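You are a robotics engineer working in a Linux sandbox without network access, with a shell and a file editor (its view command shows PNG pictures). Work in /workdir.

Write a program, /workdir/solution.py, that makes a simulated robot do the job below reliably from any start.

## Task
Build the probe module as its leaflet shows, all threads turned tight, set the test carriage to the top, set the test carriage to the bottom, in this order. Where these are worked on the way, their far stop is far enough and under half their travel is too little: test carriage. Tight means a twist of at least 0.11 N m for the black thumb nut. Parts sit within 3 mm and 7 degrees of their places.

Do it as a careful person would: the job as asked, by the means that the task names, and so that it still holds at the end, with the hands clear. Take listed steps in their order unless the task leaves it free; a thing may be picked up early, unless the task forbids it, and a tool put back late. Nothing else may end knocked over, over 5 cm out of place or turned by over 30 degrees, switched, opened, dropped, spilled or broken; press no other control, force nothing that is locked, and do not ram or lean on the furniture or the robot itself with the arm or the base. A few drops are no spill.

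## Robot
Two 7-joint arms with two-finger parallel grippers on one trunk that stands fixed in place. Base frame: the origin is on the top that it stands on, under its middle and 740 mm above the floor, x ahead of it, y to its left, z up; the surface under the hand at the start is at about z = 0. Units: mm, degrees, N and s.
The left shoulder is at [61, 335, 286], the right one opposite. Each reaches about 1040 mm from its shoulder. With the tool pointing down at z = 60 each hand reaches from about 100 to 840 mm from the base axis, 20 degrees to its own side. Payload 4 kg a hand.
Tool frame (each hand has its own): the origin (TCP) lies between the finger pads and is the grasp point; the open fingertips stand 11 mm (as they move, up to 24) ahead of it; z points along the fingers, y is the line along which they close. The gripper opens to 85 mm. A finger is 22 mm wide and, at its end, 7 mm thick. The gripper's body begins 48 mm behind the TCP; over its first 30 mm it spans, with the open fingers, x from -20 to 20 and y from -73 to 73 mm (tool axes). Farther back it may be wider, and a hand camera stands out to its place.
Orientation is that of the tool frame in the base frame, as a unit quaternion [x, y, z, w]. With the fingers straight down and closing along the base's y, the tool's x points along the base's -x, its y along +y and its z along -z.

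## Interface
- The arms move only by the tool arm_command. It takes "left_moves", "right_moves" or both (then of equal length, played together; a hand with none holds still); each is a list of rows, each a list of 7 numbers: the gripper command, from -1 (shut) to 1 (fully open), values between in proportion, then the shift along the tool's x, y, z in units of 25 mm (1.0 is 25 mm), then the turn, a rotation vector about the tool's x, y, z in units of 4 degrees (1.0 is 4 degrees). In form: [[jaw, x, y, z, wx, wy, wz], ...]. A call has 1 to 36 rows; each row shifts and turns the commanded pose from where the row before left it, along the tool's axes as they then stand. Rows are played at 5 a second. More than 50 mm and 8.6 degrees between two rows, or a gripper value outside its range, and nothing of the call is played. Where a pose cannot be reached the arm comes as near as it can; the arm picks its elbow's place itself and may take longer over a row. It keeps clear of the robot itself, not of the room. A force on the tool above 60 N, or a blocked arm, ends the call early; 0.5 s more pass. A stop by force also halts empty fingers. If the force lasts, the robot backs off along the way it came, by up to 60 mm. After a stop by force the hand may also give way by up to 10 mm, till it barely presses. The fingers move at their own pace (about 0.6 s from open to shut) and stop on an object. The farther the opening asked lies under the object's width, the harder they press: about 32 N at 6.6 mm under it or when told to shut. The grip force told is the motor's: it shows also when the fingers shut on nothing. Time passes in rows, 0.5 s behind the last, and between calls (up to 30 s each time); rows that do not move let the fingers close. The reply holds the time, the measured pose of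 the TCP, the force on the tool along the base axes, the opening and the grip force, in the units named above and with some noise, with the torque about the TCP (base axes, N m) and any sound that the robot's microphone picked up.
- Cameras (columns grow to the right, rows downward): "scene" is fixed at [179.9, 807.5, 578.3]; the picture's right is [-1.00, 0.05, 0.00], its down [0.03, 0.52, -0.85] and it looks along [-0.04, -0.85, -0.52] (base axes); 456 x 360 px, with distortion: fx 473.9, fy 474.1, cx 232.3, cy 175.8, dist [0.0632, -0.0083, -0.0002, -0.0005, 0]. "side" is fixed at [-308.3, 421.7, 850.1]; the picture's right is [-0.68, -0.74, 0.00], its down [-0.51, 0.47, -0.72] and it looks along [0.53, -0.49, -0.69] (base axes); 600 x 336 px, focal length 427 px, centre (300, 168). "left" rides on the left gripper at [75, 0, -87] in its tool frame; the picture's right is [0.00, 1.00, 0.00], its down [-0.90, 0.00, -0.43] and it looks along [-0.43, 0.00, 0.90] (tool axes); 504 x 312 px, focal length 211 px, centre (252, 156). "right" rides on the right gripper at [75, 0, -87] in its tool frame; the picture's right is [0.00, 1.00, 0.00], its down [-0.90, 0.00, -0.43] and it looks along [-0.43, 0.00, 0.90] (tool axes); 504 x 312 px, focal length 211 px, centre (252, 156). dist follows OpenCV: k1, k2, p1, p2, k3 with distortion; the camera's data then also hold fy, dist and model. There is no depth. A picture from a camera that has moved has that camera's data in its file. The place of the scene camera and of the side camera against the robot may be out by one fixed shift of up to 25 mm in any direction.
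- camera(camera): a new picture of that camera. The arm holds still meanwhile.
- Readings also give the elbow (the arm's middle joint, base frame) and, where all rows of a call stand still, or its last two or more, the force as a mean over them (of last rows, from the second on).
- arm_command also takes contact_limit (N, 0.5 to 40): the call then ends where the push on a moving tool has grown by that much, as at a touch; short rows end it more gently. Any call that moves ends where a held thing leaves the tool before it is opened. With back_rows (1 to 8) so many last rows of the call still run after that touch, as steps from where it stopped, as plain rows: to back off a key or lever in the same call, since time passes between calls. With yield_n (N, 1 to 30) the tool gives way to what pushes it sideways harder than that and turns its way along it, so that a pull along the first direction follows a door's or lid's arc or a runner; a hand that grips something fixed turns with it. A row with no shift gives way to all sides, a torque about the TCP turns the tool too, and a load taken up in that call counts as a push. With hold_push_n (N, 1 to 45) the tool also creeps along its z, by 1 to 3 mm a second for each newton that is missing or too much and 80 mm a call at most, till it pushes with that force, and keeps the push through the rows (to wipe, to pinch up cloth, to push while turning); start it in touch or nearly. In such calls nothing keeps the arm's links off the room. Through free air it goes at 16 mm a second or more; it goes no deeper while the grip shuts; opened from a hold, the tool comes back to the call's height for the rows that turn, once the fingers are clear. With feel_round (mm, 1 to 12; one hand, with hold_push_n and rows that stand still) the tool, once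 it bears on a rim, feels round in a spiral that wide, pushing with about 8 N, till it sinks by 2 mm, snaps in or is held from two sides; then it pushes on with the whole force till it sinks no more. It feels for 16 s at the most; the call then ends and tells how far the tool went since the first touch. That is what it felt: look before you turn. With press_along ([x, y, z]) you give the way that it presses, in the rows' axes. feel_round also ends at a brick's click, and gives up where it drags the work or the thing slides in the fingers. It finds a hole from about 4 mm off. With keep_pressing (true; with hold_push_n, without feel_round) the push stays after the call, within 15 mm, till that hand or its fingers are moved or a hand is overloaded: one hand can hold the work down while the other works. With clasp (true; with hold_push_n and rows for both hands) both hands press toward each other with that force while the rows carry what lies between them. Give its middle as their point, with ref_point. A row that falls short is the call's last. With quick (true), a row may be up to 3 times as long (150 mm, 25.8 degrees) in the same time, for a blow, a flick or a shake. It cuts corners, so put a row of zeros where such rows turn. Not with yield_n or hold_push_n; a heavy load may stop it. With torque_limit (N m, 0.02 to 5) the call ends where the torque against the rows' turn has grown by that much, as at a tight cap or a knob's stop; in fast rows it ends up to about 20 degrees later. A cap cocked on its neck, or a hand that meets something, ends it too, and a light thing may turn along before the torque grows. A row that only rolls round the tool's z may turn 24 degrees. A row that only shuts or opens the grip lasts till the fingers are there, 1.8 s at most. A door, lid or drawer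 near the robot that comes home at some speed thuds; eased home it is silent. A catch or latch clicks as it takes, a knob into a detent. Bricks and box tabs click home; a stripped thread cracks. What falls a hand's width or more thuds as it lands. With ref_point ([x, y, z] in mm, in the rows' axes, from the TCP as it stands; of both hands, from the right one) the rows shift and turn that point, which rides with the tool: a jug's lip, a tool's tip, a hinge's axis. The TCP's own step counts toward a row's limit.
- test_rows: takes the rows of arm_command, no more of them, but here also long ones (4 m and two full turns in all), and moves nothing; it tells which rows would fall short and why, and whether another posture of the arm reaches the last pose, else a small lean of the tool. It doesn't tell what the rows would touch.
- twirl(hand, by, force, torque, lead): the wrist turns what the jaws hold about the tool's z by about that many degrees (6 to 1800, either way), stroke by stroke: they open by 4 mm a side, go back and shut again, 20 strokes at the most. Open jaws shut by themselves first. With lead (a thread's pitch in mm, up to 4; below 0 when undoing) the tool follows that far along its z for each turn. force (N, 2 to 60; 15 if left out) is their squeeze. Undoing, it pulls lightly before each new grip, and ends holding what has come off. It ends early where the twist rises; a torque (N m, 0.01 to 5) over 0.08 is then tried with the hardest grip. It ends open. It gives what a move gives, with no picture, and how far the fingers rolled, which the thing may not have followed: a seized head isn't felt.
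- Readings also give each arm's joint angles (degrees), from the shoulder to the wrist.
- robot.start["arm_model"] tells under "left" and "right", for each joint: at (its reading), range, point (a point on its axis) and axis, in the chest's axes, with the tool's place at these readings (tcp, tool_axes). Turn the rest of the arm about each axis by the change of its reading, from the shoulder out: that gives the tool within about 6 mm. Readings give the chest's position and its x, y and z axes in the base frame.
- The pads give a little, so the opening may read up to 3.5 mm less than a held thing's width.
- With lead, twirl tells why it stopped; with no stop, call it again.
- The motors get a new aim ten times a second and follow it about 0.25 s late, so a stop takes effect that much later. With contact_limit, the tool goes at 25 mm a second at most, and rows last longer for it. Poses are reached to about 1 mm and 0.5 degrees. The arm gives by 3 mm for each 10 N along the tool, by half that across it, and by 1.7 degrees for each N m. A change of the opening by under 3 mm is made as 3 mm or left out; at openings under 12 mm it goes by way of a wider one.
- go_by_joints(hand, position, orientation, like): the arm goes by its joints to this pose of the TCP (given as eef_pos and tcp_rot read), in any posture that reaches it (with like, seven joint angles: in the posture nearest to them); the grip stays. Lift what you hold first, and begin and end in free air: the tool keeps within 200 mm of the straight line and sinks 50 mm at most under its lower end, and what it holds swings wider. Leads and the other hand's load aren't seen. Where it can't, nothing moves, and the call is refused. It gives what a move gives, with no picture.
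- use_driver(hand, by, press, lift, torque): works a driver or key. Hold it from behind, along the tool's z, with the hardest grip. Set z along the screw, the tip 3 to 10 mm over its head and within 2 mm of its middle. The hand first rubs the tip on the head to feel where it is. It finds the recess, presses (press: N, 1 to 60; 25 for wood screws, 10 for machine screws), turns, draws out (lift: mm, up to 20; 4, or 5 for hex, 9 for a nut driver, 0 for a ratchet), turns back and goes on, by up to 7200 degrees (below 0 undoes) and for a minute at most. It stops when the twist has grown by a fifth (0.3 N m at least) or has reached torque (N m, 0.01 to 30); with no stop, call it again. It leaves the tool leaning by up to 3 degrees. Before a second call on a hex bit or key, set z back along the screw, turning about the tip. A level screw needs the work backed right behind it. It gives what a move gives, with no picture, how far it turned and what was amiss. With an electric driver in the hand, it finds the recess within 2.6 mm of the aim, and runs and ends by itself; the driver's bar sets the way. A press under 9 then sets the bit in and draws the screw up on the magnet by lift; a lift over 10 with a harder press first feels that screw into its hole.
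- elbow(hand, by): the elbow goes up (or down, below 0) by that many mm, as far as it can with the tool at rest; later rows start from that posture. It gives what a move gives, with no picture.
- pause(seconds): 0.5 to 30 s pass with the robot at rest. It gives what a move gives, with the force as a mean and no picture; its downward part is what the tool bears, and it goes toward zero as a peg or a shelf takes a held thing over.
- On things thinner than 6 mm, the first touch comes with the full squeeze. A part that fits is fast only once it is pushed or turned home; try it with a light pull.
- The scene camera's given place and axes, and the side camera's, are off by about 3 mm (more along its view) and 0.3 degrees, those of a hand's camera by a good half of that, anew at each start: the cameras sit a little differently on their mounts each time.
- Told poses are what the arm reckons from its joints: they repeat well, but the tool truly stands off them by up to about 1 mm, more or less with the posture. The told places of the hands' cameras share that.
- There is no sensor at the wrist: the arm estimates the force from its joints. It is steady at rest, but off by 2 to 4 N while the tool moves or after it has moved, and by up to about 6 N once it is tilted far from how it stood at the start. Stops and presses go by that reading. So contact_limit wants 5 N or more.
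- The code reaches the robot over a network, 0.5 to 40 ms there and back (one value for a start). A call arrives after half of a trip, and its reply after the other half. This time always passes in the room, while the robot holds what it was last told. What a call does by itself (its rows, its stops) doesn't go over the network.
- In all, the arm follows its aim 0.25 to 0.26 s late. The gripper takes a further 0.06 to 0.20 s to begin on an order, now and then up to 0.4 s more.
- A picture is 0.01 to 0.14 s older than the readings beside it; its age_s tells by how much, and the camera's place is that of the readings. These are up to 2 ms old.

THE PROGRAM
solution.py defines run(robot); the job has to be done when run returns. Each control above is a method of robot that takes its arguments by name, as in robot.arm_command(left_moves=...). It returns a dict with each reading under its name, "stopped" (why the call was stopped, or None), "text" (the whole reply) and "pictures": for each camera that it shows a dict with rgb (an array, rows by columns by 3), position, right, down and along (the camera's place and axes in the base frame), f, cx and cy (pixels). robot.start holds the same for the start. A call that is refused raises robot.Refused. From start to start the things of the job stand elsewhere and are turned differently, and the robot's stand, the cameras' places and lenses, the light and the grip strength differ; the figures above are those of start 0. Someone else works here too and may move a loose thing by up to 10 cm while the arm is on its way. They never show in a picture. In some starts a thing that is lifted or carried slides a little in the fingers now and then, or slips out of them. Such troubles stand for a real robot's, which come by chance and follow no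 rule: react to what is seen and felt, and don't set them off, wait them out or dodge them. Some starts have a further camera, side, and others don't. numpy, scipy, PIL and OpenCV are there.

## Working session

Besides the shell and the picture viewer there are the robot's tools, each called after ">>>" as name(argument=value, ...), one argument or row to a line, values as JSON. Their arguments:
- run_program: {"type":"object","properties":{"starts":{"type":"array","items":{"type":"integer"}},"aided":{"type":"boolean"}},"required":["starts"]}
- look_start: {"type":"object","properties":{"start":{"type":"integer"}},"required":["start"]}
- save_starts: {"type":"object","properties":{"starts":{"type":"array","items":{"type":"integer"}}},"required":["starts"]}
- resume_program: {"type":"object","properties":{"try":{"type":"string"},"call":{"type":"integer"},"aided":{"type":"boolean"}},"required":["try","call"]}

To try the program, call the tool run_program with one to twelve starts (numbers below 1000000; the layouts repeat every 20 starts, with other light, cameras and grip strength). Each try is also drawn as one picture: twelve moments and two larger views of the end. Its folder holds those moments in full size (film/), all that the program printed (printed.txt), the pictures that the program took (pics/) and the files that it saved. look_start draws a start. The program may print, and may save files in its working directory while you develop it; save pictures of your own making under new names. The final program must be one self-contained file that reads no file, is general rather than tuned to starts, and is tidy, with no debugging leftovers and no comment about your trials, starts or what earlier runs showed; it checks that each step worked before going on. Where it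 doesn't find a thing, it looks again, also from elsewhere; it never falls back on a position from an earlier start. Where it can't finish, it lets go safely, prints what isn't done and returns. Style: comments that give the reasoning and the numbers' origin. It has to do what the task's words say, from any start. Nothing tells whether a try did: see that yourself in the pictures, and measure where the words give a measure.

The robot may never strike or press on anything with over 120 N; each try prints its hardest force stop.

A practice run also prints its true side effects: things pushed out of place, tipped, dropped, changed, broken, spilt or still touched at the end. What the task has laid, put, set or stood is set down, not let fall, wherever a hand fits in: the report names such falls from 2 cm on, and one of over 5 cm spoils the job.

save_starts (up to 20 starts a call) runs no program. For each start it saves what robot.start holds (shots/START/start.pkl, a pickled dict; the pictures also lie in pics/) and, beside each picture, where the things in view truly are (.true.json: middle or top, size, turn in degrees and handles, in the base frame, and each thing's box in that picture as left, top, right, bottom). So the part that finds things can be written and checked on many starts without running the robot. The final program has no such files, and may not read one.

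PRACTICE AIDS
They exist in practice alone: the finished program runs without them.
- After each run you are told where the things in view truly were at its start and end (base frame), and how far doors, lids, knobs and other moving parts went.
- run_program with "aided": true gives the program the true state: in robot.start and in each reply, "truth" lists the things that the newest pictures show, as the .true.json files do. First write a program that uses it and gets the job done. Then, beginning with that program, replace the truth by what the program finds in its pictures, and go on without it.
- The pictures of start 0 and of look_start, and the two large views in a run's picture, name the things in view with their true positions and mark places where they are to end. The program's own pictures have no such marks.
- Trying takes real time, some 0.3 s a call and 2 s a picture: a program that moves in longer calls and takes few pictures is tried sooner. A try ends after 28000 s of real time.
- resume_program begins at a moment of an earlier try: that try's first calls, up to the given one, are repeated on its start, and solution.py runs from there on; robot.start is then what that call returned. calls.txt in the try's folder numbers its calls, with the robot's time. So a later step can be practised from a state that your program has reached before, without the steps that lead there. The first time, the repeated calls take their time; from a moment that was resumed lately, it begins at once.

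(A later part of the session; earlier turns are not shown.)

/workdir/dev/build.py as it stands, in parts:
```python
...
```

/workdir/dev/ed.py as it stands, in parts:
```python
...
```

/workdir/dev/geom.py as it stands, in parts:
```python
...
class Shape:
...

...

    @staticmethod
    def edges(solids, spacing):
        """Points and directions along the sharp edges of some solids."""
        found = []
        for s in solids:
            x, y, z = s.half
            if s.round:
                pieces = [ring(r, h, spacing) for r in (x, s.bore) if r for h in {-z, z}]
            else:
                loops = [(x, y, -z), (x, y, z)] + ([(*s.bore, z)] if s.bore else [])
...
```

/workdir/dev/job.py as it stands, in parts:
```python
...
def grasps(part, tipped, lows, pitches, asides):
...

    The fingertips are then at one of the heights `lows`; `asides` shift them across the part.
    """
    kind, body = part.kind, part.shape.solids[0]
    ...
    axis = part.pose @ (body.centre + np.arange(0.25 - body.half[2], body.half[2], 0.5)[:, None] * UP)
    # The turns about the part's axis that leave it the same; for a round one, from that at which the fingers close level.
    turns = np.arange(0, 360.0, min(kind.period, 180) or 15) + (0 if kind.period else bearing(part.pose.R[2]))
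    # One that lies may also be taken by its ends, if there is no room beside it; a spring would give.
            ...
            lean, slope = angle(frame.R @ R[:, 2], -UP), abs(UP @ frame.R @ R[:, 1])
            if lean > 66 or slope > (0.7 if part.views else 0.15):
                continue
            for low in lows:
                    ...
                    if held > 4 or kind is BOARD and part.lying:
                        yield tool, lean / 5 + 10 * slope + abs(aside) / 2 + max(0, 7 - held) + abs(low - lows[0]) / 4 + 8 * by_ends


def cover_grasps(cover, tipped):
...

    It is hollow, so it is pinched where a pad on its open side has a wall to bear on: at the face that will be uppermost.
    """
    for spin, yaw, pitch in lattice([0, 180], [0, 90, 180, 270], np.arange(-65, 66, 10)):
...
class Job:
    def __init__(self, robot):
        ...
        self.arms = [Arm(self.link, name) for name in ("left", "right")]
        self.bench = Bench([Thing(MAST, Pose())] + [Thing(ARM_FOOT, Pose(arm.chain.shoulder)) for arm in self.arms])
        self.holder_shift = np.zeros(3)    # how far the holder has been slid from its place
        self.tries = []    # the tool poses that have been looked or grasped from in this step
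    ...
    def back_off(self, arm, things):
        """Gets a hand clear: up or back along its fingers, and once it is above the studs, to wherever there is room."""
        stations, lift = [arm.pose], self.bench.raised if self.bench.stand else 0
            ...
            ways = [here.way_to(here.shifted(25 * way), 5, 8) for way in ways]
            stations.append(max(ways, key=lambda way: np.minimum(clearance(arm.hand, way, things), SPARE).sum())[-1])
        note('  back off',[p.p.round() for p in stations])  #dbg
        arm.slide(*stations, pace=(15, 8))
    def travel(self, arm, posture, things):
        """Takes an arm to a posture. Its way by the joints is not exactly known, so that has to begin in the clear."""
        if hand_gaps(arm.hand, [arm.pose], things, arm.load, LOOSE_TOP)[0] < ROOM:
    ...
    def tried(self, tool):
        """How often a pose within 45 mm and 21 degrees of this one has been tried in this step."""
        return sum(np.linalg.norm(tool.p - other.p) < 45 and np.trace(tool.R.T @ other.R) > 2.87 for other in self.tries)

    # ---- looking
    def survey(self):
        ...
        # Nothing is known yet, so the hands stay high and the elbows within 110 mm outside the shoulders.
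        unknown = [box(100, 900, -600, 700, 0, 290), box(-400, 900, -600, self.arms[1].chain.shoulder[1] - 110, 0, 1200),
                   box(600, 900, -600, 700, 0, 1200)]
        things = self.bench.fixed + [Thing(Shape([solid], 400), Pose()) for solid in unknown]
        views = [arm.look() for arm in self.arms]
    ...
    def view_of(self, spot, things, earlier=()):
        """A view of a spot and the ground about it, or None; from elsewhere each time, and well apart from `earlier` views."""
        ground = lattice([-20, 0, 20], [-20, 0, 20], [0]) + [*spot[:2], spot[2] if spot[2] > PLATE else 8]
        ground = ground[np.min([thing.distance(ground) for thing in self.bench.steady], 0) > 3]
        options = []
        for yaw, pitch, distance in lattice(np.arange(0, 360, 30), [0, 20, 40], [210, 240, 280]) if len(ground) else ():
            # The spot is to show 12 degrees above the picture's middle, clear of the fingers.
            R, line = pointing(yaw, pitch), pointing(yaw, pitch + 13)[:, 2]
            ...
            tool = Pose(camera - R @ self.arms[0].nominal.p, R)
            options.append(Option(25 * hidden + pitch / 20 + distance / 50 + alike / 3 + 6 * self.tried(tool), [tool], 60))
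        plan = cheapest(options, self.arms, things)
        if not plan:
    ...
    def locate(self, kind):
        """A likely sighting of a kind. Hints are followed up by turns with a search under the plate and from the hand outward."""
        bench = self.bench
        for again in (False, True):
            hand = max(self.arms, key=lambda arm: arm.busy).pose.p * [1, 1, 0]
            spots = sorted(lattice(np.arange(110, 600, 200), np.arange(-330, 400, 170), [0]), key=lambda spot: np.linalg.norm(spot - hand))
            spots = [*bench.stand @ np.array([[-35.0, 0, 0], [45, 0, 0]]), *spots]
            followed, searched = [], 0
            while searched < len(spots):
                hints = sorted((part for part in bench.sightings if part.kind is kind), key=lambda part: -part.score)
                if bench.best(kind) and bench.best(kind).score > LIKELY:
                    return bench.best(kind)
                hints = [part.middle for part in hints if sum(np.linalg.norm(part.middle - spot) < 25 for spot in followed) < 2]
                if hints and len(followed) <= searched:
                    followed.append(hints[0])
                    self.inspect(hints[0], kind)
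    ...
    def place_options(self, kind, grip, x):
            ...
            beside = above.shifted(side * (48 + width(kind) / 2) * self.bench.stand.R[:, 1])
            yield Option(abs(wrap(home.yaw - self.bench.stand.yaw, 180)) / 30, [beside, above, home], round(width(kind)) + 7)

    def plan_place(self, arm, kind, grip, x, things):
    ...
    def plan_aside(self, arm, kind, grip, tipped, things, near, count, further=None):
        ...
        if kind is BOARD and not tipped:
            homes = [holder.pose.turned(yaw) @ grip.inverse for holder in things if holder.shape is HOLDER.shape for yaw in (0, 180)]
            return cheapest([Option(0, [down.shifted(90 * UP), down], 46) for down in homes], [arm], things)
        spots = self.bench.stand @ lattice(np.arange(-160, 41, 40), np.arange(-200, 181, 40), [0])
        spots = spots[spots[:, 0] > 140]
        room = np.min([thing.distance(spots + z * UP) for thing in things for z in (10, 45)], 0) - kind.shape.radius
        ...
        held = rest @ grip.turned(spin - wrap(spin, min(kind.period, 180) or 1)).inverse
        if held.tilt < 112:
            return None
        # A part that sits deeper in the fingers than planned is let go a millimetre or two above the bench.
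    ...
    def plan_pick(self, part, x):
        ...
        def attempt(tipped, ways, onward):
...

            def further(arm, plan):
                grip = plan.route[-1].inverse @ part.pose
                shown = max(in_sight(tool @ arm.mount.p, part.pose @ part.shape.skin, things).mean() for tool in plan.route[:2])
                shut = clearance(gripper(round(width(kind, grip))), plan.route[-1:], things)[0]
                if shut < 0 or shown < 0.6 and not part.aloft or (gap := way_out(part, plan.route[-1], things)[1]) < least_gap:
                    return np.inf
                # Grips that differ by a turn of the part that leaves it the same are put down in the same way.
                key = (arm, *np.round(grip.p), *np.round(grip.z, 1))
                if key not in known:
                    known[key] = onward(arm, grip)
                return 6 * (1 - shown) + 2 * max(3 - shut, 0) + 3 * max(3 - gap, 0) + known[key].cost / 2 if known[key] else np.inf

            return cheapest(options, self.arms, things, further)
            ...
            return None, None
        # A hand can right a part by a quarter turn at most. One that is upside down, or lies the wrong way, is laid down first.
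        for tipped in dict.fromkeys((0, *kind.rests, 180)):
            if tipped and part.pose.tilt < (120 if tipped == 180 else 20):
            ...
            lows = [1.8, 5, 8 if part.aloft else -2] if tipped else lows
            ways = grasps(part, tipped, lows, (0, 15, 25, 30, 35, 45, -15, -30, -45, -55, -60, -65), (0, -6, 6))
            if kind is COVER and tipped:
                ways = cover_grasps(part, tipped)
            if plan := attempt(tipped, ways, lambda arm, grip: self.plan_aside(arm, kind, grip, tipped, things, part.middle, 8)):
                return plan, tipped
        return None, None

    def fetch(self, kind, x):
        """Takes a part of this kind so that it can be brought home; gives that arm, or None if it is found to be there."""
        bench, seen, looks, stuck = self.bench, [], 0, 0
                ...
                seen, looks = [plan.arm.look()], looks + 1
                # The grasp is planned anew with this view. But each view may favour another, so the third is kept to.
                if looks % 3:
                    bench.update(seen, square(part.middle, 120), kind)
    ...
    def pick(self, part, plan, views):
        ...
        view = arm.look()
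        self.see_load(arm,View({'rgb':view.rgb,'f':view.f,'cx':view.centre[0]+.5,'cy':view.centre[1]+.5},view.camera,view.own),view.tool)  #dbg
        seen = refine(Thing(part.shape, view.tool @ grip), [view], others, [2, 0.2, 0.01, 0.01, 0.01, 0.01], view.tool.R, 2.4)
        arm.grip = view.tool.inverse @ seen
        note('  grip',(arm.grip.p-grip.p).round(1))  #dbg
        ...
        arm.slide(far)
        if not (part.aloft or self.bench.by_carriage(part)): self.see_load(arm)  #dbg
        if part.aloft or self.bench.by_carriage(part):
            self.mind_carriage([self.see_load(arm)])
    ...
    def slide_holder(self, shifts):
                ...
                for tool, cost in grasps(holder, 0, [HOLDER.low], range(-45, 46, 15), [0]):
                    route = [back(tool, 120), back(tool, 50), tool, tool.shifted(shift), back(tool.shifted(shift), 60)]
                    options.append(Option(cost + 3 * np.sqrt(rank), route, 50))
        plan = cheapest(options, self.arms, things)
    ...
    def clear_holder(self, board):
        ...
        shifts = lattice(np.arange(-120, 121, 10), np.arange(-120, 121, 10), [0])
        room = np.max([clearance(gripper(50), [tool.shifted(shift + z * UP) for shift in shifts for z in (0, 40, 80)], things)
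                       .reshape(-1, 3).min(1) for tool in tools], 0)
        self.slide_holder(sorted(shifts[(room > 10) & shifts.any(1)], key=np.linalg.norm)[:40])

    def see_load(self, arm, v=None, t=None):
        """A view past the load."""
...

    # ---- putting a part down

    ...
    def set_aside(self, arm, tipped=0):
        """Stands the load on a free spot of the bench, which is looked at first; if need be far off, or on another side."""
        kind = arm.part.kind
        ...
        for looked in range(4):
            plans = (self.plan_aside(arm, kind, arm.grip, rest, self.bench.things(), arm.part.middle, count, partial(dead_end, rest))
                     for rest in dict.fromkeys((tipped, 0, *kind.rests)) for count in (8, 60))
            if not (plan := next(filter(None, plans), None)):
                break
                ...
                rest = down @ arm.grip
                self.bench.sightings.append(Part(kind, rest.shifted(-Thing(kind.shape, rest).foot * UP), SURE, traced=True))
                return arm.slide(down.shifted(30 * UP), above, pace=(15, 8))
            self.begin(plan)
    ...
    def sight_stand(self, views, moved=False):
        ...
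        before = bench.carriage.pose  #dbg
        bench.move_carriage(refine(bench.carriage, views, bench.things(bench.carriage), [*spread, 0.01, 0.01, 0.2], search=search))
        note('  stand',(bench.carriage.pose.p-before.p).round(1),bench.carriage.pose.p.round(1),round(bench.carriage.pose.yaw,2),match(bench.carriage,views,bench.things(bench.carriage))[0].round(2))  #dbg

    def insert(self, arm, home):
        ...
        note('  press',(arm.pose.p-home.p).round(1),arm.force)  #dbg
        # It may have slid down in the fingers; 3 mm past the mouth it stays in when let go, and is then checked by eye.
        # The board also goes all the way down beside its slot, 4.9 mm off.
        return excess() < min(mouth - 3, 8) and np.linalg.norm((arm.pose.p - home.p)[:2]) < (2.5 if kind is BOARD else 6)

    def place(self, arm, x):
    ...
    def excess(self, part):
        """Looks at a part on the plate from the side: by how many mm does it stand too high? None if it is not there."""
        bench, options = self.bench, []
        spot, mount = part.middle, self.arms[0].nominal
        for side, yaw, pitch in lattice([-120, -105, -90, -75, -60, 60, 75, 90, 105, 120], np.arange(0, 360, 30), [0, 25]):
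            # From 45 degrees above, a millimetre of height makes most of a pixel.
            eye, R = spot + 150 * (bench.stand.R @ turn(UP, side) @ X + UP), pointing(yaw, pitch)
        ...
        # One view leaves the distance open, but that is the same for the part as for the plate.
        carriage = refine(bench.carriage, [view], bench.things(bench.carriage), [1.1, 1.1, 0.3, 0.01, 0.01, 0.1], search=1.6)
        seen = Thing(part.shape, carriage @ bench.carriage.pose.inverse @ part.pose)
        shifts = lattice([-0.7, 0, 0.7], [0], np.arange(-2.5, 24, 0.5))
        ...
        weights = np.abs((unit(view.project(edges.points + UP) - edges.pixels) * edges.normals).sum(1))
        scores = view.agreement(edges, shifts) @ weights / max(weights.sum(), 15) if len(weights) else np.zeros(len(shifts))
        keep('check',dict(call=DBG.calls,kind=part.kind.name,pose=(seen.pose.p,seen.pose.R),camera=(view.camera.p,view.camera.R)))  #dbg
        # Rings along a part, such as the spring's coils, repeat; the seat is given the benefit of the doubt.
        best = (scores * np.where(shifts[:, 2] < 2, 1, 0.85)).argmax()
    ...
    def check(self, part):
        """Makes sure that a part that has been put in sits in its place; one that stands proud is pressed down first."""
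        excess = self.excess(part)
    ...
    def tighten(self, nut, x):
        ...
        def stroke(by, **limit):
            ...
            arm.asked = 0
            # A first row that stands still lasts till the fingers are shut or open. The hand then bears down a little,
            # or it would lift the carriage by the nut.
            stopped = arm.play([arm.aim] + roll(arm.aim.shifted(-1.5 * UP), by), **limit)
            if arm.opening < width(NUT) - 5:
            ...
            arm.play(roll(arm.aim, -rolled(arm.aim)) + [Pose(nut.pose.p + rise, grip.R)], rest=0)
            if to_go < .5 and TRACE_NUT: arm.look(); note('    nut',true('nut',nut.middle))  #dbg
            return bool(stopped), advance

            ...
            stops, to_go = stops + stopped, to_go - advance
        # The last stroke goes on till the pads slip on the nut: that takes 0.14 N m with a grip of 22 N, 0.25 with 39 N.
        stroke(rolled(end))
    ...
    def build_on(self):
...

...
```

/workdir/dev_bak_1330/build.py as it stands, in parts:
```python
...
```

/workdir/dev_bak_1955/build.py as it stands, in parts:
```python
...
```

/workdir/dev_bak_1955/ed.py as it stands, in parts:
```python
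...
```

```bash
cd /workdir && cat > /tmp/e.py <<'EOF'
from ed import sub
J='job'
sub(J,'''    The fingertips are then at one of the heights `lows`; `asides` shift them across the part.
    """''','''    The fingertips are then at one of the heights `lows`; `asides` shift them across the part. A grasp costs more the
    flatter the hand, the less level the pinch, the farther it is off the middle, and the less the pads have hold of.
    """''')
sub(J,'''    # The turns about the part's axis that leave it the same; for a round one, from that at which the fingers close level.
''','''    # The turns about the part's axis that leave it the same; for a round one, beginning where the fingers close level.
''')
sub(J,'''            if lean > 66 or slope > (0.7 if part.views else 0.15):
''','''            # Any flatter, the gripper's body meets the bench. Only a part whose slant is known is pinched aslant.
            if lean > 66 or slope > (0.7 if part.views else 0.15):
''')
sub(J,'''                        yield tool, lean / 5 + 10 * slope + abs(aside) / 2 + max(0, 7 - held) + abs(low - lows[0]) / 4 + 8 * by_ends
''','''                        off = abs(aside) / 2 + abs(low - lows[0]) / 4
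                        yield tool, lean / 5 + 10 * slope + off + max(0, 7 - held) + 8 * by_ends
''')
sub(J,'''    It is hollow, so it is pinched where a pad on its open side has a wall to bear on: at the face that will be uppermost.
''','''    It is hollow, so it is pinched where a pad on its open side has a wall to bear on: at the face to be uppermost.
''')
sub(J,'''        self.bench = Bench([Thing(MAST, Pose())] + [Thing(ARM_FOOT, Pose(arm.chain.shoulder)) for arm in self.arms])
''','''        self.bench = Bench([Thing(MAST, Pose())] + [Thing(ARM_FOOT, Pose(arm.chain.shoulder)) for arm in self.arms])
''')
sub(J,'''        """Gets a hand clear: up or back along its fingers, and once it is above the studs, to wherever there is room."""''',
'''        """Gets a hand clear: up or back along its fingers, and once above the studs, to wherever there is room."""''')
sub(J,'''            stations.append(max(ways, key=lambda way: np.minimum(clearance(arm.hand, way, things), SPARE).sum())[-1])
''','''            stations.append(max(ways, key=lambda way: np.minimum(clearance(arm.hand, way, things), SPARE).sum())[-1])
''')
sub(J,'''        """Takes an arm to a posture. Its way by the joints is not exactly known, so that has to begin in the clear."""''',
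'''        """Takes an arm to a posture. Its way by the joints is not exactly known, so it has to begin in the clear."""''')
sub(J,'''        return sum(np.linalg.norm(tool.p - other.p) < 45 and np.trace(tool.R.T @ other.R) > 2.87 for other in self.tries)
''','''        return sum(np.linalg.norm(tool.p - it.p) < 45 and np.trace(tool.R.T @ it.R) > 2.87 for it in self.tries)
''')
sub(J,'''        unknown = [box(100, 900, -600, 700, 0, 290), box(-400, 900, -600, self.arms[1].chain.shoulder[1] - 110, 0, 1200),
                   box(600, 900, -600, 700, 0, 1200)]
''','''        unknown = [box(100, 900, -600, 700, 0, 290), box(600, 900, -600, 700, 0, 1200),
                   box(-400, 900, -600, self.arms[1].chain.shoulder[1] - 110, 0, 1200)]
''')
sub(J,'''        """A view of a spot and the ground about it, or None; from elsewhere each time, and well apart from `earlier` views."""
''','''        """A view of a spot and the ground about it, or None; from a new place, well apart from `earlier` views."""
''')
sub(J,'''        options = []
        for yaw, pitch, distance in lattice(np.arange(0, 360, 30), [0, 20, 40], [210, 240, 280]) if len(ground) else ():
''','''        if not len(ground):
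            return None
        options = []
        for yaw, pitch, distance in lattice(np.arange(0, 360, 30), [0, 20, 40], [210, 240, 280]):
''')
sub(J,'''            options.append(Option(25 * hidden + pitch / 20 + distance / 50 + alike / 3 + 6 * self.tried(tool), [tool], 60))
''','''            cost = 25 * hidden + pitch / 20 + distance / 50 + alike / 3 + 6 * self.tried(tool)
            options.append(Option(cost, [tool], 60))
''')
sub(J,'''        """A likely sighting of a kind. Hints are followed up by turns with a search under the plate and from the hand outward."""
''','''        """A likely sighting of a kind.

        Hints are followed up by turns with a search: under the plate, then over the bench from the hand outward.
        If that shows nothing, it is all done again with the carriage raised.
        """
''')
sub(J,'''            spots = sorted(lattice(np.arange(110, 600, 200), np.arange(-330, 400, 170), [0]), key=lambda spot: np.linalg.norm(spot - hand))
''','''            spots = lattice(np.arange(110, 600, 200), np.arange(-330, 400, 170), [0])
            spots = sorted(spots, key=lambda spot: np.linalg.norm(spot - hand))
''')
sub(J,'''                hints = sorted((part for part in bench.sightings if part.kind is kind), key=lambda part: -part.score)
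                if bench.best(kind) and bench.best(kind).score > LIKELY:
                    return bench.best(kind)
                hints = [part.middle for part in hints if sum(np.linalg.norm(part.middle - spot) < 25 for spot in followed) < 2]
''','''                if bench.best(kind) and bench.best(kind).score > LIKELY:
                    return bench.best(kind)
                hints = [part.middle for part in sorted(bench.sightings, key=lambda part: -part.score)
                         if part.kind is kind and sum(np.linalg.norm(part.middle - spot) < 25 for spot in followed) < 2]
''')
sub(J,'''            yield Option(abs(wrap(home.yaw - self.bench.stand.yaw, 180)) / 30, [beside, above, home], round(width(kind)) + 7)
''','''            # Fingers that close across the plate have the most room, and open by 3.5 mm a side there.
            askew = abs(wrap(home.yaw - self.bench.stand.yaw, 180))
            yield Option(askew / 30, [beside, above, home], round(width(kind)) + 7)
''')
sub(J,'''            homes = [holder.pose.turned(yaw) @ grip.inverse for holder in things if holder.shape is HOLDER.shape for yaw in (0, 180)]
''','''            # The board stands upright only in its holder.
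            homes = [holder.pose.turned(yaw) @ grip.inverse
                     for holder in things if holder.shape is HOLDER.shape for yaw in (0, 180)]
''')
sub(J,'''        spots = self.bench.stand @ lattice(np.arange(-160, 41, 40), np.arange(-200, 181, 40), [0])
''','''        # The spots are before and beside the stand, where the parts are laid out, and clear of the trunk.
        spots = self.bench.stand @ lattice(np.arange(-160, 41, 40), np.arange(-200, 181, 40), [0])
''')
sub(J,'''        if held.tilt < 112:
''','''        if held.tilt < 112:    # the hand would lie on the bench
''')
sub(J,'''                shown = max(in_sight(tool @ arm.mount.p, part.pose @ part.shape.skin, things).mean() for tool in plan.route[:2])
                shut = clearance(gripper(round(width(kind, grip))), plan.route[-1:], things)[0]
                if shut < 0 or shown < 0.6 and not part.aloft or (gap := way_out(part, plan.route[-1], things)[1]) < least_gap:
                    return np.inf
''','''                shown = max(in_sight(tool @ arm.mount.p, part.pose @ part.shape.skin, things).mean()
                            for tool in plan.route[:2])
                shut = clearance(gripper(round(width(kind, grip))), plan.route[-1:], things)[0]
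                if shut < 0 or shown < 0.6 and not part.aloft:
                    return np.inf
                if (gap := way_out(part, plan.route[-1], things)[1]) < least_gap:
                    return np.inf
''')
sub(J,'''            def further(arm, plan):
                grip = plan.route[-1].inverse @ part.pose
''','''            def further(arm, plan):
                """The part has to show on the way in, leave room to shut and to get out, and have somewhere to go."""
                grip = plan.route[-1].inverse @ part.pose
''')
sub(J,'''                return 6 * (1 - shown) + 2 * max(3 - shut, 0) + 3 * max(3 - gap, 0) + known[key].cost / 2 if known[key] else np.inf
''','''                risk = 6 * (1 - shown) + 2 * max(3 - shut, 0) + 3 * max(3 - gap, 0)
                return risk + known[key].cost / 2 if known[key] else np.inf
''')
sub(J,'''        # A hand can right a part by a quarter turn at most. One that is upside down, or lies the wrong way, is laid down first.
''','''        # A hand rights a part by a quarter turn at most. One that is upside down or lies the wrong way takes two goes.
''')
sub(J,'''            ways = grasps(part, tipped, lows, (0, 15, 25, 30, 35, 45, -15, -30, -45, -55, -60, -65), (0, -6, 6))
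            if kind is COVER and tipped:
                ways = cover_grasps(part, tipped)
            if plan := attempt(tipped, ways, lambda arm, grip: self.plan_aside(arm, kind, grip, tipped, things, part.middle, 8)):
                return plan, tipped
''','''            ways = grasps(part, tipped, lows, (0, 15, 25, 30, 35, 45, -15, -30, -45, -55, -60, -65), (0, -6, 6))
            if kind is COVER and tipped:
                ways = cover_grasps(part, tipped)
            aside = partial(self.plan_aside, kind=kind, tipped=tipped, things=things, near=part.middle, count=8)
            if plan := attempt(tipped, ways, lambda arm, grip: aside(arm, grip=grip)):
                return plan, tipped
''')
sub(J,'''        """Takes a part of this kind so that it can be brought home; gives that arm, or None if it is found to be there."""''',
'''        """Takes a part of this kind so that it can be brought home; gives that arm, or None if it is there already."""''')
sub(J,'''                # The grasp is planned anew with this view. But each view may favour another, so the third is kept to.
''','''                # The grasp is planned anew with this view. Each view may favour another, so the third is kept to.
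''')
sub(J,'''        self.see_load(arm,View({'rgb':view.rgb,'f':view.f,'cx':view.centre[0]+.5,'cy':view.centre[1]+.5},view.camera,view.own),view.tool)  #dbg
''','')
sub(J,'''        seen = refine(Thing(part.shape, view.tool @ grip), [view], others, [2, 0.2, 0.01, 0.01, 0.01, 0.01], view.tool.R, 2.4)
''','''        spread = [2, 0.2, 0.01, 0.01, 0.01, 0.01]
        seen = refine(Thing(part.shape, view.tool @ grip), [view], others, spread, view.tool.R, 2.4)
''')
sub(J,'''        if not (part.aloft or self.bench.by_carriage(part)): self.see_load(arm)  #dbg
''','')
sub(J,'''                    route = [back(tool, 120), back(tool, 50), tool, tool.shifted(shift), back(tool.shifted(shift), 60)]
''','''                    there = tool.shifted(shift)
                    route = [back(tool, 120), back(tool, 50), tool, there, back(there, 60)]
''')
sub(J,'''        room = np.max([clearance(gripper(50), [tool.shifted(shift + z * UP) for shift in shifts for z in (0, 40, 80)], things)
                       .reshape(-1, 3).min(1) for tool in tools], 0)
''','''        ways = [tool.shifted(shift + z * UP) for tool in tools for shift in shifts for z in (0, 40, 80)]
        room = clearance(gripper(50), ways, things).reshape(len(tools), -1, 3).min(2).max(0)
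''')
s=open('/workdir/dev/job.py').read()
a=s.index("    def see_load(self, arm, v=None, t=None):"); b=s.index("    # ---- putting a part down")
s=s[:a]+'''    @staticmethod
    def see_load(arm):
        """A view past the load."""
        view = arm.look()
        view.own.append(Thing(arm.part.shape, view.tool @ arm.grip))
        note('  in hand',match(view.own[-1],[View({'rgb':view.rgb,'f':view.f,'cx':view.centre[0]+.5,'cy':view.centre[1]+.5},view.camera,view.own[:-1])])[0].round(2),arm.opening)  #dbg
        return view

'''+s[b:]
open('/workdir/dev/job.py','w').write(s)
sub(J,'''        """Stands the load on a free spot of the bench, which is looked at first; if need be far off, or on another side."""''',
'''        """Stands the load on a free spot of the bench, which is looked at first; if need be far off or on its side."""''')
sub(J,'''            plans = (self.plan_aside(arm, kind, arm.grip, rest, self.bench.things(), arm.part.middle, count, partial(dead_end, rest))
                     for rest in dict.fromkeys((tipped, 0, *kind.rests)) for count in (8, 60))
''','''            things, near = self.bench.things(), arm.part.middle
            plans = (self.plan_aside(arm, kind, arm.grip, rest, things, near, count, partial(dead_end, rest))
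                     for rest in dict.fromkeys((tipped, 0, *kind.rests)) for count in (8, 60))
''')
sub(J,'''                self.bench.sightings.append(Part(kind, rest.shifted(-Thing(kind.shape, rest).foot * UP), SURE, traced=True))
''','''                rest = rest.shifted(-Thing(kind.shape, rest).foot * UP)
                self.bench.sightings.append(Part(kind, rest, SURE, traced=True))
''')
sub(J,'''        bench.move_carriage(refine(bench.carriage, views, bench.things(bench.carriage), [*spread, 0.01, 0.01, 0.2], search=search))
''','''        others = bench.things(bench.carriage)
        bench.move_carriage(refine(bench.carriage, views, others, [*spread, 0.01, 0.01, 0.2], search=search))
''')
sub(J,'''        # It may have slid down in the fingers; 3 mm past the mouth it stays in when let go, and is then checked by eye.
        # The board also goes all the way down beside its slot, 4.9 mm off.
        return excess() < min(mouth - 3, 8) and np.linalg.norm((arm.pose.p - home.p)[:2]) < (2.5 if kind is BOARD else 6)
''','''        # It may have slid down in the fingers; 3 mm past the mouth it stays in when let go, and is checked by eye.
        # The board also goes all the way down beside its slot, 4.9 mm off.
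        off = np.linalg.norm((arm.pose.p - home.p)[:2])
        return excess() < min(mouth - 3, 8) and off < (2.5 if kind is BOARD else 6)
''')
sub(J,'''        """Looks at a part on the plate from the side: by how many mm does it stand too high? None if it is not there."""''',
'''        """Looks at a part on the plate from the side: by how many mm does it stand too high? None if it is gone."""''')
sub(J,'''        for side, yaw, pitch in lattice([-120, -105, -90, -75, -60, 60, 75, 90, 105, 120], np.arange(0, 360, 30), [0, 25]):
''','''        sides = [-120, -105, -90, -75, -60, 60, 75, 90, 105, 120]
        for side, yaw, pitch in lattice(sides, np.arange(0, 360, 30), [0, 25]):
''')
sub(J,'''        carriage = refine(bench.carriage, [view], bench.things(bench.carriage), [1.1, 1.1, 0.3, 0.01, 0.01, 0.1], search=1.6)
''','''        spread = [1.1, 1.1, 0.3, 0.01, 0.01, 0.1]
        carriage = refine(bench.carriage, [view], bench.things(bench.carriage), spread, search=1.6)
''')
sub(J,'''        scores = view.agreement(edges, shifts) @ weights / max(weights.sum(), 15) if len(weights) else np.zeros(len(shifts))
''','''        if not len(weights):
            return None
        scores = view.agreement(edges, shifts) @ weights / max(weights.sum(), 15)
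''')
sub(J,'''        keep('check',dict(call=DBG.calls,kind=part.kind.name,pose=(seen.pose.p,seen.pose.R),camera=(view.camera.p,view.camera.R)))  #dbg
''','')
sub(J,'''        """Makes sure that a part that has been put in sits in its place; one that stands proud is pressed down first."""''',
'''        """Makes sure that a part that has been put in sits in its place; one that stands proud is pressed down.

        It may sit 3 mm off; 2 mm are allowed here, and a view that says more is backed by a second one.
        """''')
sub(J,'''            # A first row that stands still lasts till the fingers are shut or open. The hand then bears down a little,
            # or it would lift the carriage by the nut.
''','''            # A first row that stands still lasts till the fingers are shut or open. The hand then bears down a
            # little, or it would lift the carriage by the nut.
''')
sub(J,'''            if to_go < .5 and TRACE_NUT: arm.look(); note('    nut',true('nut',nut.middle))  #dbg
''','')
sub(J,'''        # The last stroke goes on till the pads slip on the nut: that takes 0.14 N m with a grip of 22 N, 0.25 with 39 N.
''','''        # The last stroke goes on till the pads slip on the nut. With a friction of 0.66 on its 19.5 mm that takes
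        # 0.14 N m at a grip of 22 N, and 0.27 N m at 42 N; 0.11 N m is asked for.
''')
sub(J,'''        """The next step of the leaflet, from wherever it has got to. What has fallen onto the module goes first."""''',
'''        """The next step of the leaflet, from wherever it has got to. What has fallen onto the module goes first."""''')
sub(J,'''        """Slides the holder back as far as there is room, if it has been moved by much: within 50 mm it counts as in place."""''',
'''        """Slides the holder back as far as there is room, if it has been moved by much: it may end 50 mm off."""''')
sub(J,'''                    options.append(Option(lean / 15 + outward / 4 + max(0, 10 - gap) + (opening < 30), route, opening))
''','''                    cost = lean / 15 + outward / 4 + max(0, 10 - gap) + (opening < 30)
                    options.append(Option(cost, route, opening))
''')
sub(J,'''        """Takes the carriage by its handle to each of these heights in turn; it is eased against the stops at the ends."""''',
'''        """Takes the carriage by its handle to each of these heights in turn; it is eased against its stops."""''')
sub(J,'''                bench.move_carriage(bench.carriage.pose.shifted((np.clip(arm.pose.p[2] - below, 0, TRAVEL) - bench.raised) * UP))
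''','''                rise = np.clip(arm.pose.p[2] - below, 0, TRAVEL) - bench.raised
                bench.move_carriage(bench.carriage.pose.shifted(rise * UP))
''')
sub(J,'''                arm.look(); note('  truth',true('carriage'))  #dbg
''','')
sub(J,'''        note('  truth',true('carriage'))  #dbg
''','')
EOF
cd dev && PYTHONPATH=. python /tmp/e.py && awk 'length>120 && !/#dbg$/ {print FILENAME":"FNR": "$0}' job.py geom.py chain.py models.py see.py find.py arm.py; cat geom.py | sed -n 1,260p
```

```text
# ----------------------------------------------------------------------------- geometry

X, Y, UP = np.eye(3)
FINGERS_DOWN = np.diag([-1.0, 1.0, -1.0])


def unit(v):
    v = np.asarray(v, float)
    return v / np.maximum(np.linalg.norm(v, axis=-1, keepdims=True), 1e-9)


def turn(axis, degrees):
    """Rotation matrices about unit axes; both may be arrays."""
    return Rotation.from_rotvec(np.asarray(axis, float) * np.radians(degrees)[..., None]).as_matrix()


def pointing(yaw, pitch=0.0, roll=0.0):
    """The tool's axes. At yaw 0 the fingers close along y and the camera looks toward +x; pitch tips them that way."""
    return turn(UP, yaw) @ turn(Y, -pitch) @ turn(X, roll) @ FINGERS_DOWN


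def wrap(degrees, period=360.0):
    """The same angle, brought within half a period of zero."""
    return (degrees + period / 2) % period - period / 2


def angle(a, b):
    return float(np.degrees(np.arccos(np.clip(unit(a) @ unit(b), -1, 1))))


def bearing(v):
    return float(np.degrees(np.arctan2(v[1], v[0])))


def lattice(*ticks):
    """Every combination of the ticks, one to a row."""
    return np.stack(np.meshgrid(*ticks, indexing="ij"), -1).reshape(-1, len(ticks)).astype(float)


class Pose:
    """A frame within another: its axes as the columns of R, and its origin p."""

    def __init__(self, p=(0.0, 0.0, 0.0), R=np.eye(3)):
        self.p, self.R = np.array(p, float), np.array(R, float)

    def __matmul__(self, other):
        if isinstance(other, Pose):
            return Pose(self.R @ other.p + self.p, self.R @ other.R)
        return np.asarray(other, float) @ self.R.T + self.p

    @property
    def inverse(self):
        return Pose(-self.p @ self.R, self.R.T)

    @property
    def z(self):
        return self.R[:, 2]

    @property
    def yaw(self):
        """The heading of the y axis, which stays level when a hand is pitched or a part is laid on its side."""
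        return float(np.degrees(np.arctan2(-self.R[0, 1], self.R[1, 1])))

    @property
    def tilt(self):
        return angle(self.z, UP)

    def shifted(self, by):
        return Pose(self.p + by, self.R)

    def turned(self, degrees):
        """Turned about its own z."""
        return Pose(self.p, self.R @ turn(UP, degrees))

    def way_to(self, other, shift, degrees):
        """The poses on the straight way to another, in even steps of at most this shift and turn."""
        twist = Rotation.from_matrix(self.R.T @ other.R).as_rotvec(degrees=True)
        count = int(max(np.linalg.norm(other.p - self.p) / shift, np.linalg.norm(twist) / degrees)) + 1
        return [Pose(self.p + t * (other.p - self.p), self.R @ turn(twist, t)) for t in np.arange(1, count + 1) / count]


Solid = namedtuple("Solid", "centre half round bore paint axes")


def box(x0, x1, y0, y1, z0, z1, paint=None, well=None, axes=np.eye(3)):
    """A block; `well` is half the size (x, y) of an opening in its top."""
    low, high = np.array([x0, y0, z0], float), np.array([x1, y1, z1], float)
    return Solid(axes @ (low + high) / 2, np.abs(high - low) / 2, False, well, paint, axes)


def rod(radius, z0, z1, paint=None, at=(0.0, 0.0), bore=None, axes=np.eye(3)):
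    """A cylinder along the z of `axes`; `bore` is the radius of a hole through it."""
    centre = axes @ np.array([at[0], at[1], (z0 + z1) / 2])
    return Solid(centre, np.array([radius, radius, abs(z1 - z0) / 2]), True, bore, paint, axes)


def stroke(a, b, spacing):
    """Points along a straight edge, and its direction at each."""
    a, b = np.array(a, float), np.array(b, float)
    count = max(2, round(np.linalg.norm(b - a) / spacing))
    return a + (np.arange(count)[:, None] + 0.5) / count * (b - a), np.tile(unit(b - a), (count, 1))


def ring(radius, z, spacing, at=(0.0, 0.0)):
    """Points along a level circle, and its direction at each."""
    a = np.linspace(0, 2 * np.pi, max(10, round(2 * np.pi * radius / spacing)), endpoint=False)
    c, s = np.cos(a), np.sin(a)
    return np.stack([at[0] + radius * c, at[1] + radius * s, z + 0 * a], 1), np.stack([-s, c, 0 * a], 1)


def joined(pieces):
    return tuple(np.vstack(column) for column in zip(*pieces))


class Shape:
    """A rigid thing made of blocks and cylinders, in a frame of its own.

    Its edges are sampled every `spacing` mm, and `mesh` is the width of gaps in its walls.
    `marks` are further edges on it and `coats` further solids, which are only there to be seen.
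    """

    def __init__(self, solids, spacing=1.5, marks=(), mesh=0.0, coats=()):
        self.solids, self.spacing, self.mesh = [*solids, *coats], spacing, mesh
        self.centre = np.array([s.centre for s in self.solids])
        self.half = np.array([s.half for s in self.solids])
        self.axes = np.array([s.axes for s in self.solids])
        self.round = np.array([s.round for s in self.solids])
        self.creases = joined(self.edges(self.solids, spacing) + list(marks))
        self.skin = joined(self.edges(solids, max(spacing, 5)))[0]
        self.middle = (self.skin.min(0) + self.skin.max(0)) / 2
        self.extent = np.ptp(self.skin, axis=0) / 2 + 1
        self.radius = np.linalg.norm(self.skin - self.middle, axis=1).max()

    @cached_property
    def kernels(self):
        """A few points within each painted solid."""
        points = []
        for s in self.solids:
            if s.paint:
                counts = np.clip(np.round(np.sqrt(s.half / 2)), 1, 6)
                points.append(s.centre + lattice(*[(2 * np.arange(n) + 1) / n - 1 for n in counts]) * s.half @ s.axes.T)
        return np.vstack(points)

    def paints(self, eye):
        """Those of these points at which an eye sees a paint, each with that paint."""
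        first = [self.solids[i].paint for i in self.hit(eye, self.kernels).argmin(1)]
        return [(point, paint) for point, paint in zip(self.kernels, first) if paint]

    @staticmethod
    def edges(solids, spacing):
        """Points and directions along the sharp edges of some solids."""
        found = []
        for s in solids:
            x, y, z = s.half
            if s.round:
                pieces = [ring(r, h, spacing) for r in (x, s.bore) if r for h in {-z, z}]
            else:
                loops = [(x, y, -z), (x, y, z)] + ([(*s.bore, z)] if s.bore else [])
                around = [(1, 1), (-1, 1), (-1, -1), (1, -1)]
                pieces = [stroke((i * x, j * y, -z), (i * x, j * y, z), spacing) for i, j in around]
                pieces += [stroke((i * a, j * b, h), (k * a, m * b, h), spacing)
                           for a, b, h in loops for (i, j), (k, m) in zip(around, around[1:] + around[:1])]
            found += [(p @ s.axes.T + s.centre, way @ s.axes.T) for p, way in pieces]
        return found

    def outline(self, eye):
        """The creases, and the lines along which the cylinders turn away from an eye."""
        pieces = [self.creases]
        for s in self.solids:
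            if s.round and s.half[2] > 1:
                e = (eye - s.centre) @ s.axes
                grazing = np.arccos(min(1.0, s.half[0] / max(np.hypot(e[0], e[1]), 1e-6)))
                for a in np.arctan2(e[1], e[0]) + np.array([grazing, -grazing]):
                    x, y = s.half[0] * np.cos(a), s.half[0] * np.sin(a)
                    p, way = stroke((x, y, -s.half[2]), (x, y, s.half[2]), self.spacing)
                    pieces.append((p @ s.axes.T + s.centre, way @ s.axes.T))
        return joined(pieces)

    def hit(self, eye, points, grow=-0.1):
        """How far (0 at the eye, 1 at the point) each sight line runs till it meets each solid; inf for a miss."""
        o = np.einsum("mi,mij->mj", eye - self.centre, self.axes)
        d = np.einsum("ni,mij->nmj", points - eye, self.axes, optimize=True) + 1e-9
        half = np.maximum(self.half + grow, 1e-3)
        a, b = (-half - o) / d, (half - o) / d
        enter, leave = np.minimum(a, b), np.maximum(a, b)
        if self.round.any():
            # For a cylinder, the two slabs in x and y give way to the roots of a quadratic.
            r = self.round
            dd = (d[:, r, :2] ** 2).sum(-1)
            od = (d[:, r, :2] * o[r, :2]).sum(-1)
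            square = od ** 2 - dd * ((o[r, :2] ** 2).sum(-1) - half[r, 0] ** 2)
            root = np.sqrt(np.maximum(square, 0))
            enter[:, r, :2] = np.where(square > 0, (-od - root) / dd, np.inf)[..., None]
            leave[:, r, :2] = ((-od + root) / dd)[..., None]
        enter, leave = enter.max(-1), leave.min(-1)
        return np.where((enter < leave) & (enter > 0), enter, np.inf)

    def distance(self, points, enough=1e6):
        """From each point to the nearest solid, below zero inside one; no more than `enough` is told."""
        flat = points.reshape(-1, 3).T
        near = (np.abs(flat - self.middle[:, None]) < self.extent[:, None] + enough).all(0)
        local = self.axes.transpose(2, 0, 1).reshape(-1, 3) @ flat[:, near]
        centres = np.einsum("mi,mij->jm", self.centre, self.axes)
        x, y, z = np.abs(local.reshape(3, len(self.solids), -1) - centres[..., None])
        # A cylinder is a block whose x is the distance from its axis, and which has no bounds in y.
        x[self.round], y[self.round] = np.sqrt(x[self.round] ** 2 + y[self.round] ** 2), -1e6
        x, y, z = (v - half[:, None] for v, half in zip((x, y, z), self.half.T))
        outside = np.sqrt(np.maximum(x, 0) ** 2 + np.maximum(y, 0) ** 2 + np.maximum(z, 0) ** 2)
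        gap = np.full(len(near), float(enough))
        gap[near] = (outside + np.minimum(np.maximum(np.maximum(x, y), z), 0)).min(0, initial=enough)
        return gap.reshape(points.shape[:-1])


class Thing:
    """A shape and where it is believed to be; the pose is None while that is unknown."""

    def __init__(self, shape, pose=None):
        self.shape, self.pose = shape, pose

    @property
    def middle(self):
        return self.pose @ self.shape.middle

    @property
    def foot(self):
        """The height of its lowest point."""
        return (self.pose @ self.shape.skin)[:, 2].min()

    @property
    def aloft(self):
        """Whether it has come to rest on something higher than the holder's 24 mm: on the plate or the module."""
        return bool(self.foot > 28)

    @property
    def leeway(self):
        """How far its height and its two tilts may be off; next to nothing while it rests on the bench."""
        return [0.01] * 3

    def distance(self, points):
        return self.shape.distance(self.pose.inverse @ points)


def clearance(shape, poses, things, enough=16.0):
    """The gap between a shape at each of some poses and the nearest thing; no more than `enough` is told."""
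    if len(poses) > 40:
        return np.concatenate([clearance(shape, poses[i:i + 40], things, enough) for i in range(0, len(poses), 40)])
    p, R = np.array([pose.p for pose in poses]), np.array([pose.R for pose in poses])
    gap = np.full(len(p), enough)
    for thing in things:
        # In the shape's frame, the thing's middle tells whether it can be near at all.
        middles = ((thing.middle - p)[:, None] @ R)[:, 0]
        near = shape.distance(middles) < thing.shape.radius + enough
        if near.any():
            # Two solids come nearest on an edge of one or the other, so each one's edges are tried against the other.
            shift, spin = ((p[near] - thing.pose.p) @ thing.pose.R)[:, None], thing.pose.R.T @ R[near]
            mine = thing.shape.distance(shape.skin @ spin.transpose(0, 2, 1) + shift, enough).min(1)
            theirs = shape.distance((thing.shape.skin - shift) @ spin, enough).min(1)
            gap[near] = np.minimum(gap[near], np.minimum(mine, theirs))
    return gap
```

```bash
cd /workdir && cat > /tmp/e.py <<'EOF'
from ed import sub
J='job'
sub(J,'''        """Tries a step till it goes without trouble, up to eight times."""
        why = None
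        for _ in range(8):
''','''        """Tries a step till it goes without trouble: up to eight times, or twice once time is running out."""
        why = None
        for _ in range(8 if self.link.readings["time"] < PATIENCE else 2):
''')
sub(J,'''                if isinstance(trouble, Dropped):
                    self.fallen.append(trouble.part)
''','''                if isinstance(trouble, Dropped):
                    self.fallen.append(trouble.part)
            except (ValueError, cv2.error) as error:
                # A view that shows nothing of what it was taken for leaves nothing to fit; the next one will differ.
                why = f"a view was of no use ({error})"
                import traceback; note('TRACEBACK',traceback.format_exc())  #dbg
''')
sub(J,'''RAISED = 65.0    # the carriage is lifted by this much to get at what lies under it: less than half its travel
''','''RAISED = 65.0    # the carriage is lifted by this much to get at what lies under it: less than half its travel
PATIENCE = 5000.0    # seconds; several times what the job needs
''')
sub(J,'''        print(f"The hands are not clear, because {trouble}.")
''','''        print(f"The hands are not clear, because {trouble}.")
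    if np.linalg.norm(job.holder_shift) > 45:
        print("The board's holder could not be slid back to its place.")
''')
sub('dbg','TRACE_NUT=False; ','')
sub('dbg','''def keep(name,d):
    with open(name+'.pkl','ab') as f: _pickle.dump(d,f)
''','''def keep(name,d):
    with open(name+'.pkl','ab') as f: _pickle.dump(d,f)
''')
EOF
cd dev && PYTHONPATH=. python /tmp/e.py && cd .. && python dev/build.py final && grep -nE "\b(DBG|note|true|keep|TRACE_NUT|save|restore|Spy)\(|DBG|#dbg" solution.py; awk 'length>120' solution.py | wc -l
cat > tmp/lint.py <<'EOF'
import ast,builtins,re,symtable
src=open('/workdir/solution.py').read(); T=ast.parse(src)
# undefined globals
st=symtable.symtable(src,'s','exec'); G={s.get_name() for s in st.get_symbols() if s.is_assigned() or s.is_imported() or s.is_namespace()}
def walk(t):
    for s in t.get_symbols():
        if s.is_global() and s.is_referenced() and s.get_name() not in G and not hasattr(builtins,s.get_name()): print('UNDEFINED',s.get_name(),t.get_name())
        if t.get_type()=='function' and s.is_local() and not s.is_referenced() and s.get_name() not in('_','self') and not s.get_name().startswith('.'):
            if not any(s.get_name() in [x.get_name() for x in c.get_symbols()] for c in allkids(t)): print('unused local',s.get_name(),t.get_name(),t.get_lineno())
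    for c in t.get_children(): walk(c)
def allkids(t):
    for c in t.get_children():
        yield c; yield from allkids(c)
walk(st)
names=[n.id for n in ast.walk(T) if isinstance(n,ast.Name) and isinstance(n.ctx,ast.Load)]
attrs=[n.attr for n in ast.walk(T) if isinstance(n,ast.Attribute) and isinstance(n.ctx,ast.Load)]
for g in sorted(G):
    if g not in names and g!='run': print('unused global',g)
for c in [n for n in ast.walk(T) if isinstance(n,ast.ClassDef)]:
    for f in c.body:
        if isinstance(f,ast.FunctionDef) and not f.name.startswith('__') and f.name not in attrs: print('unused method',c.name,f.name)
for a in {n.attr for n in ast.walk(T) if isinstance(n,ast.Attribute) and isinstance(n.ctx,ast.Store)}:
    if a not in attrs: print('unused attr',a)
EOF
python tmp/lint.py
```

```text
2569 lines
0
unused local spacing edges 163
UNDEFINED self top
unused local rest guesses 838
unused local others guesses 838
unused local others crispness 872
unused local points crispness 872
unused local but things 1128
unused local in_view update 1134
unused local before find_fallen 1169
unused local foot confirm 1210
unused local border proposals 1228
unused local tipped attempt 1947
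unused local but clear_about 2044
unused local before place 2253
unused local pose roll 2381
```

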